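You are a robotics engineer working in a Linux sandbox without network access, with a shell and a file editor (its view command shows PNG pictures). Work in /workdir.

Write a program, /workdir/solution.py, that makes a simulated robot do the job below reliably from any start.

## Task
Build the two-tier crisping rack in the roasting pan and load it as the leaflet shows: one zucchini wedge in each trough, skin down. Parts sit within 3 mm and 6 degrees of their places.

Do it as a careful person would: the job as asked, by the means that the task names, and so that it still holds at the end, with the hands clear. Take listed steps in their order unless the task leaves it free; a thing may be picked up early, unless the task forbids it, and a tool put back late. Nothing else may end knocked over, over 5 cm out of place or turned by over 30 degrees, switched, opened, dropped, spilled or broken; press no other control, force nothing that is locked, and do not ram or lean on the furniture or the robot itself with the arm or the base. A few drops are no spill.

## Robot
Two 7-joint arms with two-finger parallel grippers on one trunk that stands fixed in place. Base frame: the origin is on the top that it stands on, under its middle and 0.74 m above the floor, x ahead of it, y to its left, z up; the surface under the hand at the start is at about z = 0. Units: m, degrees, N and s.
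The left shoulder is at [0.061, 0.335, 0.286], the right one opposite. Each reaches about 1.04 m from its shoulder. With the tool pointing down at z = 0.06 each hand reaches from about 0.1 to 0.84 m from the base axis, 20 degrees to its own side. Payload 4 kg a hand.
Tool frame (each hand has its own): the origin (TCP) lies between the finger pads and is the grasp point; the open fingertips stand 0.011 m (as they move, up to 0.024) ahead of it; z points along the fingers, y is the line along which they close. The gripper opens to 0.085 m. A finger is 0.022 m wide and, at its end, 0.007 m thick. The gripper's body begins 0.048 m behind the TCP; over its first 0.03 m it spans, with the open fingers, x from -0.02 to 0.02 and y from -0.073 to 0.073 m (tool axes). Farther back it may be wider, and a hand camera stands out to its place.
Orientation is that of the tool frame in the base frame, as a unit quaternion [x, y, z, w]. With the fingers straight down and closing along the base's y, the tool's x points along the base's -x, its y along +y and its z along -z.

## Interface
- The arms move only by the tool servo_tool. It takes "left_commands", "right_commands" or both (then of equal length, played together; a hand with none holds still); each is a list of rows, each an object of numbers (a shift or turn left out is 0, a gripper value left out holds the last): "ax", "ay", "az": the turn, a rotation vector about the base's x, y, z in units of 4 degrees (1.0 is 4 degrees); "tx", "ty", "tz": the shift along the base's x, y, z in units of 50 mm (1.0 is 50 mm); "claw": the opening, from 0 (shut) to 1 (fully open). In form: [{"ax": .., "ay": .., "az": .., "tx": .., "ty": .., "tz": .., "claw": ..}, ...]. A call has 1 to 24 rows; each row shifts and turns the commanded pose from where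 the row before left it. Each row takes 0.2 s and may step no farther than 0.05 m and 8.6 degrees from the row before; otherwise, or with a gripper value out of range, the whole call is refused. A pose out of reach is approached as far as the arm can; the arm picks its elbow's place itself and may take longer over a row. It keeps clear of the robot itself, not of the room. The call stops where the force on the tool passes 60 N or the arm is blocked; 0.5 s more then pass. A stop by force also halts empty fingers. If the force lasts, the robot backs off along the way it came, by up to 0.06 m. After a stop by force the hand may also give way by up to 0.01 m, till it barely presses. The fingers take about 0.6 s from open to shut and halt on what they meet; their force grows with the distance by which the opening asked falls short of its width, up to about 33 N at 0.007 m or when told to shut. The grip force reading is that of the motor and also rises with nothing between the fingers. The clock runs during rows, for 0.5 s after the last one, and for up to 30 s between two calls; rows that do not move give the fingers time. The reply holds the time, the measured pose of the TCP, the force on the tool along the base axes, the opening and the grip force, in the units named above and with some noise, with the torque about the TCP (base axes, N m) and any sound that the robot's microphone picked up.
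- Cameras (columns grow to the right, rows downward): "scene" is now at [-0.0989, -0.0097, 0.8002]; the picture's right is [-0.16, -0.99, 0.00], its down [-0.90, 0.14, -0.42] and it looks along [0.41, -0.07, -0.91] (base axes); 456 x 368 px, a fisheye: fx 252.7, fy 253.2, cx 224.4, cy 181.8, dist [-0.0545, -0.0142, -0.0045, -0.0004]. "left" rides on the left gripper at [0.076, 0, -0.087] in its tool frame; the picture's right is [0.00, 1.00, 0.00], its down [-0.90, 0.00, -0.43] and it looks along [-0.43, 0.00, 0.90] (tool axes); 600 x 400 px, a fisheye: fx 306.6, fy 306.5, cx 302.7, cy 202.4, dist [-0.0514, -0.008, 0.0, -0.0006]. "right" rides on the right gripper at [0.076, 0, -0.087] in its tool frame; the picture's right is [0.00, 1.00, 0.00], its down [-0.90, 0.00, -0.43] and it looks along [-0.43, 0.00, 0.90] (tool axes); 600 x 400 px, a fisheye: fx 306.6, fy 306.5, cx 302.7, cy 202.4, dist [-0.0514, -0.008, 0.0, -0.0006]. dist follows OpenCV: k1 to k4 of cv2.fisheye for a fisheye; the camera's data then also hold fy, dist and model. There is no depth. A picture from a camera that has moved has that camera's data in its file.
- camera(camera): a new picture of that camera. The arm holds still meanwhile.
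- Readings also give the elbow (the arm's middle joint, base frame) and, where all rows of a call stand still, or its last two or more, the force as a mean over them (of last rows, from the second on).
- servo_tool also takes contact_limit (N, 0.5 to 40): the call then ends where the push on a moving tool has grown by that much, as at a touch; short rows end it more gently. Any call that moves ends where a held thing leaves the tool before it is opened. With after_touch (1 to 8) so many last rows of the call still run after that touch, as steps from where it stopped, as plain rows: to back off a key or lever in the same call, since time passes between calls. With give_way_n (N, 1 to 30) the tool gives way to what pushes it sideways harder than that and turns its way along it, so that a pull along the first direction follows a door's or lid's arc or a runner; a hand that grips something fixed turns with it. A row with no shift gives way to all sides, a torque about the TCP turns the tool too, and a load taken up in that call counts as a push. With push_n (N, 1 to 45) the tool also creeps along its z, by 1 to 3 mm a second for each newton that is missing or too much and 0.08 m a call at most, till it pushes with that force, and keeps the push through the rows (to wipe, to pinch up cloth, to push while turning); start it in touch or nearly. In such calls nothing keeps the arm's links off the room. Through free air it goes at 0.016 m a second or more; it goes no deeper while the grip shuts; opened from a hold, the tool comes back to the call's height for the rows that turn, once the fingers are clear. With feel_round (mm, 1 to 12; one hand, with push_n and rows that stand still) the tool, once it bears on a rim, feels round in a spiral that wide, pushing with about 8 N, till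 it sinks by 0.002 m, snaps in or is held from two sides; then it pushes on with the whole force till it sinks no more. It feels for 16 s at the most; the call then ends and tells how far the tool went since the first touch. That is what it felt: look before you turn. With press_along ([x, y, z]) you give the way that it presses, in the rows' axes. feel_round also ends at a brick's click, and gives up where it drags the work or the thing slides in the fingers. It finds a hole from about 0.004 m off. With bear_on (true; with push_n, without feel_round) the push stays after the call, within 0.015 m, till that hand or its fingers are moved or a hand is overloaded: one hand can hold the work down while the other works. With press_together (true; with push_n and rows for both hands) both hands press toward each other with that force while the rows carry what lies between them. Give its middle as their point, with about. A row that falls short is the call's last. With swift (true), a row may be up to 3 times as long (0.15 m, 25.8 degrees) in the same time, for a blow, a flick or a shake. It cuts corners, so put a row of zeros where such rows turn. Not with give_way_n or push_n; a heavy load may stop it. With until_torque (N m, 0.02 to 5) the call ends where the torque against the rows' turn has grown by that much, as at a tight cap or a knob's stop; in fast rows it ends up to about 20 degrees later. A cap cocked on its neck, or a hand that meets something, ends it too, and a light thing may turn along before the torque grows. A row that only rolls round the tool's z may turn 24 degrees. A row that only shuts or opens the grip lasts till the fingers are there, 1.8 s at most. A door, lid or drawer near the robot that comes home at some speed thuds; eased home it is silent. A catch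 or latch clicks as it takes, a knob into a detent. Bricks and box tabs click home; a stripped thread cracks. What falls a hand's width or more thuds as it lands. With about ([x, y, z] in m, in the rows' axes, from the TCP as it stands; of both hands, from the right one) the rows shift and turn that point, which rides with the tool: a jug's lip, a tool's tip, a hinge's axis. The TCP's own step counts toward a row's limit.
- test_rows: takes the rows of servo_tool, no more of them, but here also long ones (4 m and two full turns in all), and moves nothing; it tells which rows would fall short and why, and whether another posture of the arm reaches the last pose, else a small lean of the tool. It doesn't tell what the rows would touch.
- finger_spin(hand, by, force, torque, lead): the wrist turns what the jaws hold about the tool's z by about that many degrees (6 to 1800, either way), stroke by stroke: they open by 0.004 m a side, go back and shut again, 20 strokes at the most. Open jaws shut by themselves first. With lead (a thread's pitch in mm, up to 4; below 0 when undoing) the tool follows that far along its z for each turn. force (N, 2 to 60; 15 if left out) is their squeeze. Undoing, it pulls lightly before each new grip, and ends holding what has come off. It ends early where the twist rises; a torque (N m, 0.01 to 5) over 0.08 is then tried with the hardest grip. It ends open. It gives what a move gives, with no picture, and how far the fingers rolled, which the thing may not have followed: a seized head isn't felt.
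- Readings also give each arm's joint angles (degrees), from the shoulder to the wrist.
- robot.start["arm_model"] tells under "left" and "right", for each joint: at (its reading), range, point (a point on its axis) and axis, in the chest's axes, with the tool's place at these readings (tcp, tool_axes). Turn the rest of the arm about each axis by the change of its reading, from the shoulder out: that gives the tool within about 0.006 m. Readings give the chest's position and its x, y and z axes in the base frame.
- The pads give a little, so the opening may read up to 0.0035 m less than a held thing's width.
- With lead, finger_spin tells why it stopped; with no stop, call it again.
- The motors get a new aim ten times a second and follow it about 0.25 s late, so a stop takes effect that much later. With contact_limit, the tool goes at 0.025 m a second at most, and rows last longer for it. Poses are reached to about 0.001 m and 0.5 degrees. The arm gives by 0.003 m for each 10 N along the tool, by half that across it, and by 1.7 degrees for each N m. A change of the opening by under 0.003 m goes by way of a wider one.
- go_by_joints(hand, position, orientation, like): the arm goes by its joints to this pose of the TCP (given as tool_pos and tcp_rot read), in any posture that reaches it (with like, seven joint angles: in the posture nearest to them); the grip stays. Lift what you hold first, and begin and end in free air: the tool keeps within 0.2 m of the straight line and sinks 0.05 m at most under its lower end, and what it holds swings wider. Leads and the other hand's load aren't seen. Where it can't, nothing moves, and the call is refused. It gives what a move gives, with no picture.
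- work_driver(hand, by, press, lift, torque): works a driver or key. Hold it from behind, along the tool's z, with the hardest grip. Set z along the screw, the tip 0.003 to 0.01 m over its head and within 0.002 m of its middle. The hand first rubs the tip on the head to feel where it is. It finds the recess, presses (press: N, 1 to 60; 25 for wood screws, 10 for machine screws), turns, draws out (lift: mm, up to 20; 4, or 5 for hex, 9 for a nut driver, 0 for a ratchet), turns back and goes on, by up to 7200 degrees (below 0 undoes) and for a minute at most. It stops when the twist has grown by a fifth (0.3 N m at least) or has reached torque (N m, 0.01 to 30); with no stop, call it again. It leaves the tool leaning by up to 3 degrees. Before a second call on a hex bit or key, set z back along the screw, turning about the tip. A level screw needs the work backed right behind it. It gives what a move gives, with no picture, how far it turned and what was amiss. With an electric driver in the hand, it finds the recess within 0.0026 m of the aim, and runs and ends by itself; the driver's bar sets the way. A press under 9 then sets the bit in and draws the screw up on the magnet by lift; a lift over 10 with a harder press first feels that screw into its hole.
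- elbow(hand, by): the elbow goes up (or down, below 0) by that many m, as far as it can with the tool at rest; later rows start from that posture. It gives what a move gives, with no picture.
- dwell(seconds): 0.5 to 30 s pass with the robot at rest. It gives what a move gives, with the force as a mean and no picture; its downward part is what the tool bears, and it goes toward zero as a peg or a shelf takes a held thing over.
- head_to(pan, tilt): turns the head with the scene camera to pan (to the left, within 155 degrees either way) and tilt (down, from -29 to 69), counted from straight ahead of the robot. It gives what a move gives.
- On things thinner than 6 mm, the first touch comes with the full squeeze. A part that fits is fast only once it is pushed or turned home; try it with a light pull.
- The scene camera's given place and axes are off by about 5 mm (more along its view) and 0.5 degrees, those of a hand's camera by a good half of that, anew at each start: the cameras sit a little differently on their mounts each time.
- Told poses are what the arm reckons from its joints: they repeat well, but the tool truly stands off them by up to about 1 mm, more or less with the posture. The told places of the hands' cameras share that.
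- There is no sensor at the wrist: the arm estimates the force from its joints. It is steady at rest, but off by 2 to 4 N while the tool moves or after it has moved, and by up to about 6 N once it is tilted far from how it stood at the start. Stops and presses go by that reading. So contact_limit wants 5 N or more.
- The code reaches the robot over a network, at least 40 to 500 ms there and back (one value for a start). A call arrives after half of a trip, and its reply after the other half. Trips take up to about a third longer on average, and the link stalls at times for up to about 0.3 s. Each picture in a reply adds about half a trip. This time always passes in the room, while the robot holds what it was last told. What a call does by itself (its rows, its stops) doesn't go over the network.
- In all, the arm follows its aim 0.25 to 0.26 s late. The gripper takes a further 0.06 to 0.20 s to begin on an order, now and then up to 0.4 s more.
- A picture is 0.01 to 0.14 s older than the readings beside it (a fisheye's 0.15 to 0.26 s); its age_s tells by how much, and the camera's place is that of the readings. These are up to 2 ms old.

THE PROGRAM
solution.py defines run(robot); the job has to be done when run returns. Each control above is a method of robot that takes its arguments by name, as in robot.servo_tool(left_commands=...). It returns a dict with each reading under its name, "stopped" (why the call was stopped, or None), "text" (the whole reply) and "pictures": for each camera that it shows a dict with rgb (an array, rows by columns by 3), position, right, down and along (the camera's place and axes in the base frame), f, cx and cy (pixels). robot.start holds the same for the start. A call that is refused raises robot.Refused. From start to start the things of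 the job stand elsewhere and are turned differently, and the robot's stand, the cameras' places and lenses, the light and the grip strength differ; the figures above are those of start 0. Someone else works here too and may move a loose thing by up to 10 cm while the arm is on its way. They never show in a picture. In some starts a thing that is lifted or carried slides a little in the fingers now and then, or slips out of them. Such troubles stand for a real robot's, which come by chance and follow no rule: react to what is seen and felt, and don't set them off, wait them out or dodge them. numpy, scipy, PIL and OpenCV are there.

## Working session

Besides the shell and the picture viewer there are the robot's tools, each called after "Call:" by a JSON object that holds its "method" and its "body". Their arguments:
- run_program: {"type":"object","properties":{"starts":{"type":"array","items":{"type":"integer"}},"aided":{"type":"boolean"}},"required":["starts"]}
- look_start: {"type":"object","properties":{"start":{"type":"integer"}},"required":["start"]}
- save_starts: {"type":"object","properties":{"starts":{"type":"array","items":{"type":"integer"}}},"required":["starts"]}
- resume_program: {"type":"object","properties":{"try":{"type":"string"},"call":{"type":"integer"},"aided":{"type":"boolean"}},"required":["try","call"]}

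Start 0 reads:
t: 0.0
left_tool_pos: [0.5383, 0.074, 0.3271]
left_tcp_rot: [0.001, 1.0, 0.0, 0.0]
left_contact_force: [0.0, 0.0, 0.0]
left_ft_torque: [0.0, 0.0, 0.0]
left_grip_width: 0.0853
left_grasp_force: 0.2
left_joint angles: [15.8, 35.1, -26.0, 57.0, 14.6, 90.6, 142.7]
left_elbow: [0.2922, 0.2699, 0.632]
right_tool_pos: [0.3524, -0.2936, 0.377]
right_tcp_rot: [-0.001, 1.0, 0.001, 0.001]
right_contact_force: [0.0, 0.0, 0.0]
right_ft_torque: [0.0, 0.0, 0.0]
right_grip_width: 0.0853
right_grasp_force: 0.0
right_joint angles: [110.0, -30.7, 64.1, 97.7, 27.5, 95.9, 133.9]
right_elbow: [0.1401, -0.524, 0.651]
chest position: [-0.0001, -0.0, 0.2859]
chest axes: [[1.0, 0.0, 0.0], [0.0, 1.0, 0.0], [0.0, 0.0, 1.0]]
head pan, tilt: [-9.0, 65.3]
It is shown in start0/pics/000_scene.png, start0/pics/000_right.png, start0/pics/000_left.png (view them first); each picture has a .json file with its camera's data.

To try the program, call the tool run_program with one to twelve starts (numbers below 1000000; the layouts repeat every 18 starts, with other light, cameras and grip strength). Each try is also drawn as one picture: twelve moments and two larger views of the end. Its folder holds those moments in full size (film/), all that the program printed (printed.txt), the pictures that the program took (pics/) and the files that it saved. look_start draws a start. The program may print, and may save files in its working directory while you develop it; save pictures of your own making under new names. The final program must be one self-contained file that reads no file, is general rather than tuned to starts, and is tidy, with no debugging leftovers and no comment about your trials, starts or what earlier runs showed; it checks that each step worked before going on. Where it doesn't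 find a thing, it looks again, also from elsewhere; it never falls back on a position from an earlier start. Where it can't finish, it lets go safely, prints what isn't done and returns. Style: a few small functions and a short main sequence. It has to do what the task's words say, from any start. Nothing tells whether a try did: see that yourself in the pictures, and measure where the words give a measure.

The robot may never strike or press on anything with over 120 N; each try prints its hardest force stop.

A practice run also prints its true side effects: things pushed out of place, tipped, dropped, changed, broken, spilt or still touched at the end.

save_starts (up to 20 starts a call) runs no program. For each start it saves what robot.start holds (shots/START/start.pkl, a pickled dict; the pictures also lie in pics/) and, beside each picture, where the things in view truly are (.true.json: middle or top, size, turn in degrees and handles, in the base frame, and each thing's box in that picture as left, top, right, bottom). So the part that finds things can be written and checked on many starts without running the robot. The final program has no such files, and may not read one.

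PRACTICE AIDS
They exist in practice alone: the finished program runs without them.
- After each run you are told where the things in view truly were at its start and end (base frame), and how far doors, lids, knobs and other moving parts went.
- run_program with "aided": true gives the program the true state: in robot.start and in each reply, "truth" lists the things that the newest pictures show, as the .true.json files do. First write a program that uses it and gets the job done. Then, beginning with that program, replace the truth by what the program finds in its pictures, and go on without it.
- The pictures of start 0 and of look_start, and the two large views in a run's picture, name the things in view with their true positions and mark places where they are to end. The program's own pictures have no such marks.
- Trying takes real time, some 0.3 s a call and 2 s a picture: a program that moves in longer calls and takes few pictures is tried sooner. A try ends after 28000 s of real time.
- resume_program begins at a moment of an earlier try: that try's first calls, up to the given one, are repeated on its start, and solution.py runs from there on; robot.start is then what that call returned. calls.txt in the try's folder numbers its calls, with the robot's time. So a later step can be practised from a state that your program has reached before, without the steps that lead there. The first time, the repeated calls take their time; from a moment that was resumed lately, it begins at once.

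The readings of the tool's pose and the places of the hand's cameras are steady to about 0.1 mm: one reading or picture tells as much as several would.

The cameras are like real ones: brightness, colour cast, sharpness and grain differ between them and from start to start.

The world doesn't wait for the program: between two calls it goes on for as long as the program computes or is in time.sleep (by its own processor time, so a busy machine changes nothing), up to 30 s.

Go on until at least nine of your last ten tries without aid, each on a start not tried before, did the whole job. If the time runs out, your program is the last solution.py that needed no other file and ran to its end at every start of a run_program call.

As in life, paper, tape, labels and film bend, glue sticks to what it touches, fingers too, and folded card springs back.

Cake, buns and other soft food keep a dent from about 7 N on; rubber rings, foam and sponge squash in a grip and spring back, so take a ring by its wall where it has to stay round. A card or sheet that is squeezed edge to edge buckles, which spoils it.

```bash
cd /workdir; ls -laR . | head -50; for f in start0/pics/*.json; do echo $f; cat $f; echo; done; nproc; free -g; python3 -c "import cv2, scipy, numpy; print(cv2.__version__, scipy.__version__, numpy.__version__)"
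```

```text
.:
total 16
drwxr-xr-x  4 agent agent 4096 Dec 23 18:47 .
drwxr-xr-x 22 root  root  4096 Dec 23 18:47 ..
drwxr-xr-x  2 agent agent 4096 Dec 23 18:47 pics
drwxr-xr-x  3 agent agent 4096 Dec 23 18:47 start0

./pics:
total 8
drwxr-xr-x 2 agent agent 4096 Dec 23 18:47 .
drwxr-xr-x 4 agent agent 4096 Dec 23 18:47 ..

./start0:
total 12
drwxr-xr-x 3 agent agent 4096 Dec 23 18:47 .
drwxr-xr-x 4 agent agent 4096 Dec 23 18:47 ..
drwxr-xr-x 2 agent agent 4096 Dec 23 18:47 pics

./start0/pics:
total 972
drwxr-xr-x 2 agent agent   4096 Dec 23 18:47 .
drwxr-xr-x 3 agent agent   4096 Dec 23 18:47 ..
-rw-r--r-- 1 agent agent    269 Jan  1  1970 000_left.json
-rw-r--r-- 1 agent agent 370299 Jan  1  1970 000_left.png
-rw-r--r-- 1 agent agent    270 Jan  1  1970 000_right.json
-rw-r--r-- 1 agent agent 353122 Jan  1  1970 000_right.png
-rw-r--r-- 1 agent agent    279 Jan  1  1970 000_scene.json
-rw-r--r-- 1 agent agent 245148 Jan  1  1970 000_scene.png
start0/pics/000_left.json
{"position": [0.4611, 0.075, 0.4142], "right": [0.001, 1.0, -0.0009], "down": [0.9033, -0.0004, 0.4291], "along": [0.4291, -0.0013, -0.9033], "f": 306.6, "cx": 302.7, "cy": 202.4, "fy": 306.5, "dist": [-0.0514, -0.008, 0.0, -0.0006], "model": "fisheye", "age_s": 0.208}
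start0/pics/000_right.json
{"position": [0.2757, -0.2939, 0.4629], "right": [-0.0028, 1.0, 0.0008], "down": [0.9024, 0.0021, 0.4309], "along": [0.4309, 0.0019, -0.9024], "f": 306.6, "cx": 302.7, "cy": 202.4, "fy": 306.5, "dist": [-0.0514, -0.008, 0.0, -0.0006], "model": "fisheye", "age_s": 0.183}
start0/pics/000_scene.json
{"position": [-0.0989, -0.0097, 0.8002], "right": [-0.1567, -0.9876, 0.0], "down": [-0.8972, 0.1424, -0.418], "along": [0.4128, -0.0655, -0.9085], "f": 252.7, "cx": 224.4, "cy": 181.8, "fy": 253.2, "dist": [-0.0545, -0.0142, -0.0045, -0.0004], "model": "fisheye", "age_s": 0.211}
2
               total        used        free      shared  buff/cache   available
Mem:               3           0           3           0           0           3
Swap:              0           0           0
4.12.0 1.16.1 2.3.5
```

View /workdir/start0/pics/000_scene.png

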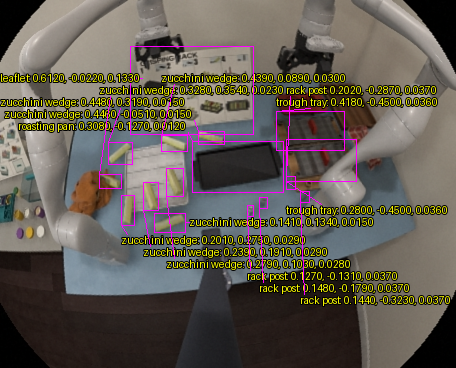

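View /workdir/start0/pics/000_right.png

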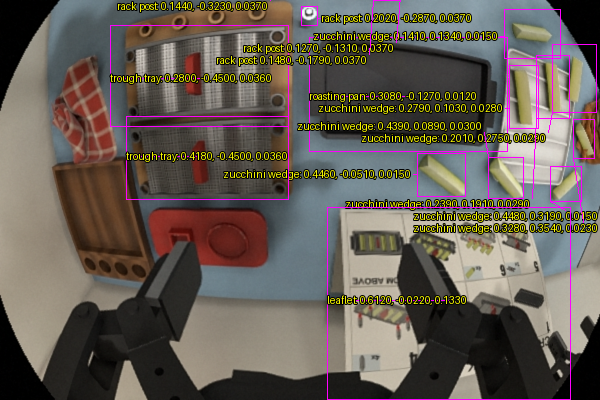

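View /workdir/start0/pics/000_left.png

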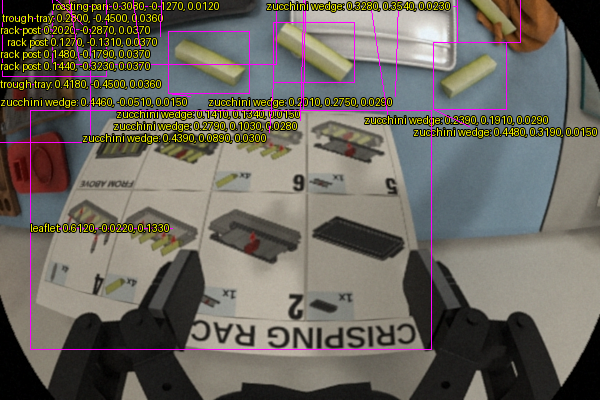

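Call:
{"method": "save_starts", "body": {"starts": [0,1,2,3,4,5,6,7,8,9,10,11,12,13,14,15,16,17]}}

```text
shots/0: start.pkl, pics/000_scene.true.json, pics/000_right.true.json, pics/000_left.true.json
shots/1: start.pkl, pics/000_scene.true.json, pics/000_right.true.json, pics/000_left.true.json
shots/2: start.pkl, pics/000_scene.true.json, pics/000_right.true.json, pics/000_left.true.json
shots/3: start.pkl, pics/000_scene.true.json, pics/000_right.true.json, pics/000_left.true.json
shots/4: start.pkl, pics/000_scene.true.json, pics/000_right.true.json, pics/000_left.true.json
shots/5: start.pkl, pics/000_scene.true.json, pics/000_right.true.json, pics/000_left.true.json
shots/6: start.pkl, pics/000_scene.true.json, pics/000_right.true.json, pics/000_left.true.json
shots/7: start.pkl, pics/000_scene.true.json, pics/000_right.true.json, pics/000_left.true.json
shots/8: start.pkl, pics/000_scene.true.json, pics/000_right.true.json, pics/000_left.true.json
shots/9: start.pkl, pics/000_scene.true.json, pics/000_right.true.json, pics/000_left.true.json
shots/10: start.pkl, pics/000_scene.true.json, pics/000_right.true.json, pics/000_left.true.json
shots/11: start.pkl, pics/000_scene.true.json, pics/000_right.true.json, pics/000_left.true.json
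shots/12: start.pkl, pics/000_scene.true.json, pics/000_right.true.json, pics/000_left.true.json
shots/13: start.pkl, pics/000_scene.true.json, pics/000_right.true.json, pics/000_left.true.json
shots/14: start.pkl, pics/000_scene.true.json, pics/000_right.true.json, pics/000_left.true.json
shots/15: start.pkl, pics/000_scene.true.json, pics/000_right.true.json, pics/000_left.true.json
shots/16: start.pkl, pics/000_scene.true.json, pics/000_right.true.json, pics/000_left.true.json
shots/17: start.pkl, pics/000_scene.true.json, pics/000_right.true.json, pics/000_left.true.json
```

```bash
cd /workdir; ls shots/0 shots/0/pics; cat shots/0/pics/000_scene.true.json; echo; python3 -c "
import pickle
s=pickle.load(open('shots/0/start.pkl','rb'))
for k,v in s.items():
    if k=='pictures':
        for c,p in v.items(): print(c,{a:(b.shape if hasattr(b,'shape') else b) for a,b in p.items()})
    else: print(k,repr(v))
"; pip list 2>/dev/null
```

```text
shots/0:
pics
start.pkl

shots/0/pics:
000_left.json
000_left.png
000_left.true.json
000_right.json
000_right.png
000_right.true.json
000_scene.json
000_scene.png
000_scene.true.json
{"time_s": 0.0, "things": [{"name": "roasting pan", "centre": [0.308, -0.127, 0.012], "size": [0.316, 0.142, 0.024], "yaw": -89.0, "tilt": 0, "foot_top_z": [0.0, 0.024], "box": [192, 141, 283, 192]}, {"name": "trough tray", "centre": [0.28, -0.45, 0.036], "size": [0.262, 0.128, 0.048], "yaw": -90.0, "tilt": 0, "foot_top_z": [0.012, 0.06], "box": [286, 139, 356, 181]}, {"name": "zucchini wedge", "centre": [0.201, 0.275, 0.029], "size": [0.031, 0.1, 0.029], "yaw": 83.0, "tilt": 3, "foot_top_z": [0.012, 0.047], "box": [121, 195, 134, 225]}, {"name": "zucchini wedge", "centre": [0.141, 0.134, 0.015], "size": [0.031, 0.1, 0.029], "yaw": 13.0, "tilt": 0,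 "foot_top_z": [0.0, 0.029], "box": [154, 213, 185, 232]}, {"name": "zucchini wedge", "centre": [0.239, 0.191, 0.029], "size": [0.031, 0.1, 0.029], "yaw": -74.0, "tilt": 1, "foot_top_z": [0.013, 0.044], "box": [143, 182, 158, 210]}, {"name": "zucchini wedge", "centre": [0.446, -0.051, 0.015], "size": [0.031, 0.1, 0.029], "yaw": -31.0, "tilt": 0, "foot_top_z": [0.0, 0.029], "box": [198, 131, 224, 144]}, {"name": "trough tray", "centre": [0.418, -0.45, 0.036], "size": [0.262, 0.128, 0.048], "yaw": -90.0, "tilt": 0, "foot_top_z": [0.012, 0.06], "box": [276, 111, 344, 150]}, {"name": "zucchini wedge", "centre": [0.448, 0.319, 0.015], "size": [0.031, 0.1, 0.029], "yaw": 36.0, "tilt": 0, "foot_top_z": [0.0, 0.029], "box": [108, 142, 132, 164]}, {"name": "zucchini wedge", "centre": [0.279, 0.103, 0.028], "size": [0.031, 0.1, 0.029], "yaw": -74.0, "tilt": 0, "foot_top_z": [0.013, 0.042], "box": [166, 168, 183, 196]}, {"name": "zucchini wedge", "centre": [0.328, 0.354, 0.023], "size": [0.031, 0.1, 0.029], "yaw": -31.0, "tilt": 4, "foot_top_z": [0.005, 0.041], "box": [99, 174, 121, 188]}, {"name": "zucchini wedge", "centre": [0.439, 0.089, 0.03], "size": [0.031, 0.1, 0.029], "yaw": -34.0, "tilt": 0, "foot_top_z": [0.015, 0.044], "box": [161, 135, 187, 151]}, {"name": "rack post", "centre": [0.202, -0.287, 0.037], "size": [0.019, 0.019, 0.074], "yaw": 118.0, "tilt": 0, "foot_top_z": [0.0, 0.074], "box": [286, 176, 295, 189]}, {"name": "rack post", "centre": [0.127, -0.131, 0.037], "size": [0.019, 0.019, 0.074], "yaw": 111.0, "tilt": 0, "foot_top_z": [0.0, 0.074], "box": [247, 205, 253, 216]}, {"name": "rack post", "centre": [0.148, -0.179, 0.037], "size": [0.019, 0.019, 0.074], "yaw": -105.0, "tilt": 0, "foot_top_z": [0.0, 0.074], "box": [259, 197, 267, 208]}, {"name": "rack post",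 "centre": [0.144, -0.323, 0.037], "size": [0.019, 0.019, 0.074], "yaw": 140.0, "tilt": 0, "foot_top_z": [0.0, 0.074], "box": [300, 191, 309, 202]}, {"name": "leaflet", "centre": [0.612, -0.022, 0.133], "size": [0.42, 0.193, 0.265], "yaw": -92.0, "tilt": 0, "foot_top_z": [0.0, 0.265], "box": [130, 46, 253, 134]}]}
stopped None
text 't: 0.0\nleft_tool_pos: [0.5383, 0.074, 0.3271]\nleft_tcp_rot: [0.001, 1.0, 0.0, 0.0]\nleft_contact_force: [0.0, 0.0, 0.0]\nleft_ft_torque: [0.0, 0.0, 0.0]\nleft_grip_width: 0.0853\nleft_grasp_force: 0.2\nleft_joint angles: [15.8, 35.1, -26.0, 57.0, 14.6, 90.6, 142.7]\nleft_elbow: [0.2922, 0.2699, 0.632]\nright_tool_pos: [0.3524, -0.2936, 0.377]\nright_tcp_rot: [-0.001, 1.0, 0.001, 0.001]\nright_contact_force: [0.0, 0.0, 0.0]\nright_ft_torque: [0.0, 0.0, 0.0]\nright_grip_width: 0.0853\nright_grasp_force: 0.0\nright_joint angles: [110.0, -30.7, 64.1, 97.7, 27.5, 95.9, 133.9]\nright_elbow: [0.1401, -0.524, 0.651]\nchest position: [-0.0001, -0.0, 0.2859]\nchest axes: [[1.0, 0.0, 0.0], [0.0, 1.0, 0.0], [0.0, 0.0, 1.0]]\nhead pan, tilt: [-9.0, 65.3]'
t 0.0
left_tool_pos [0.5383, 0.074, 0.3271]
left_tcp_rot [0.001, 1.0, 0.0, 0.0]
left_contact_force [0.0, 0.0, 0.0]
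left_ft_torque [0.0, 0.0, 0.0]
left_grip_width 0.0853
left_grasp_force 0.2
left_joint angles [15.8, 35.1, -26.0, 57.0, 14.6, 90.6, 142.7]
left_elbow [0.2922, 0.2699, 0.632]
right_tool_pos [0.3524, -0.2936, 0.377]
right_tcp_rot [-0.001, 1.0, 0.001, 0.001]
right_contact_force [0.0, 0.0, 0.0]
right_ft_torque [0.0, 0.0, 0.0]
right_grip_width 0.0853
right_grasp_force 0.0
right_joint angles [110.0, -30.7, 64.1, 97.7, 27.5, 95.9, 133.9]
right_elbow [0.1401, -0.524, 0.651]
chest position [-0.0001, -0.0, 0.2859]
chest axes [[1.0, 0.0, 0.0], [0.0, 1.0, 0.0], [0.0, 0.0, 1.0]]
head pan, tilt [-9.0, 65.3]
scene {'position': (3,), 'right': (3,), 'down': (3,), 'along': (3,), 'f': 252.7, 'cx': 224.4, 'cy': 181.8, 'fy': 253.2, 'dist': (4,), 'model': 'fisheye', 'age_s': 0.211, 'rgb': (368, 456, 3)}
right {'position': (3,), 'right': (3,), 'down': (3,), 'along': (3,), 'f': 306.6, 'cx': 302.7, 'cy': 202.4, 'fy': 306.5, 'dist': (4,), 'model': 'fisheye', 'age_s': 0.183, 'rgb': (400, 600, 3)}
left {'position': (3,), 'right': (3,), 'down': (3,), 'along': (3,), 'f': 306.6, 'cx': 302.7, 'cy': 202.4, 'fy': 306.5, 'dist': (4,), 'model': 'fisheye', 'age_s': 0.208, 'rgb': (400, 600, 3)}
arm_model {'left': {'at': [15.81, 35.13, -26.04, 57.05, 14.63, 90.6, 142.68], 'range': [[-175.0, 175.0], [-126.0, 126.0], [-175.0, 175.0], [2.0, 145.0], [-175.0, 175.0], [-117.0, 117.0], [-175.0, 175.0]], 'point': [[0.06, 0.33, -0.1283], [0.0615, 0.3352, 0.0], [0.1797, 0.3083, 0.1721], [0.2924, 0.2705, 0.3458], [0.4541, 0.1389, 0.3497], [0.5381, 0.0744, 0.3509], [0.5381, 0.0742, 0.1834]], 'axis': [[0.0, 0.0, -1.0], [0.2724, 0.9622, 0.0], [0.5536, -0.1567, 0.8179], [0.5902, 0.7667, -0.2526], [0.7941, -0.6077, 0.0111], [0.6077, 0.7942, -0.0001], [0.0004, -0.0005, -1.0]], 'slides': [False, False, False, False, False, False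, False], 'tcp': [0.5382, 0.0741, 0.0414], 'tool_axes': [[-1.0, 0.0018, -0.0004], [0.0018, 1.0, -0.0005], [0.0004, -0.0005, -1.0]]}, 'right': {'at': [110.0, -30.66, 64.14, 97.71, 27.53, 95.91, 133.85], 'range': [[-175.0, 175.0], [-126.0, 126.0], [-175.0, 175.0], [2.0, 145.0], [-175.0, 175.0], [-117.0, 117.0], [-175.0, 175.0]], 'point': [[0.06, -0.33, -0.1283], [0.0651, -0.3282, 0.0], [0.1077, -0.4268, 0.181], [0.1401, -0.5239, 0.3649], [0.2791, -0.3705, 0.3897], [0.3518, -0.2942, 0.4008], [0.352, -0.2939, 0.2334]], 'axis': [[0.0, 0.0, 1.0], [-0.9397, -0.342, 0.0], [-0.1744, 0.4792, -0.8602], [-0.6746, 0.5782, 0.459], [-0.6874, -0.7186, -0.1051], [-0.7225, 0.6913, -0.0009], [-0.0021, -0.001, 1.0]], 'slides': [False, False, False, False, False, False, False], 'tcp': [0.3524, -0.2938, 0.0913], 'tool_axes': [[-1.0, -0.0021, -0.0021], [-0.0021, 1.0, 0.001], [0.0021, 0.001, -1.0]]}}
```

```bash
cd /workdir; mkdir -p v; cat > viz.py <<'E'
import pickle, cv2, numpy as np, json, glob
def st(i): return pickle.load(open(f'/workdir/shots/{i}/start.pkl','rb'))
def tru(i,c='scene'): return json.load(open(f'/workdir/shots/{i}/pics/000_{c}.true.json'))['things']
def save(n,rgb,s=1):
    if s!=1: rgb=cv2.resize(rgb,None,fx=s,fy=s,interpolation=cv2.INTER_CUBIC)
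    cv2.imwrite(f'/workdir/v/{n}.png',rgb[...,::-1])
def grid(ims,n):
    ims=list(ims)
    while len(ims)%n: ims.append(np.zeros_like(ims[0]))
    return np.vstack([np.hstack(ims[i:i+n]) for i in range(0,len(ims),n)])
E
python3 -c "
from viz import *
s=st(0)
save('s0',s['pictures']['scene']['rgb'],3)
save('l0',s['pictures']['left']['rgb'][::-1,::-1].copy(),2.5)
save('r0',s['pictures']['right']['rgb'][::-1,::-1].copy(),2.5)
save('all1',grid([st(i)['pictures']['scene']['rgb'] for i in range(9)],3),1.3)
save('all2',grid([st(i)['pictures']['scene']['rgb'] for i in range(9,18)],3),1.3)
"
```

```text
(no output)
```

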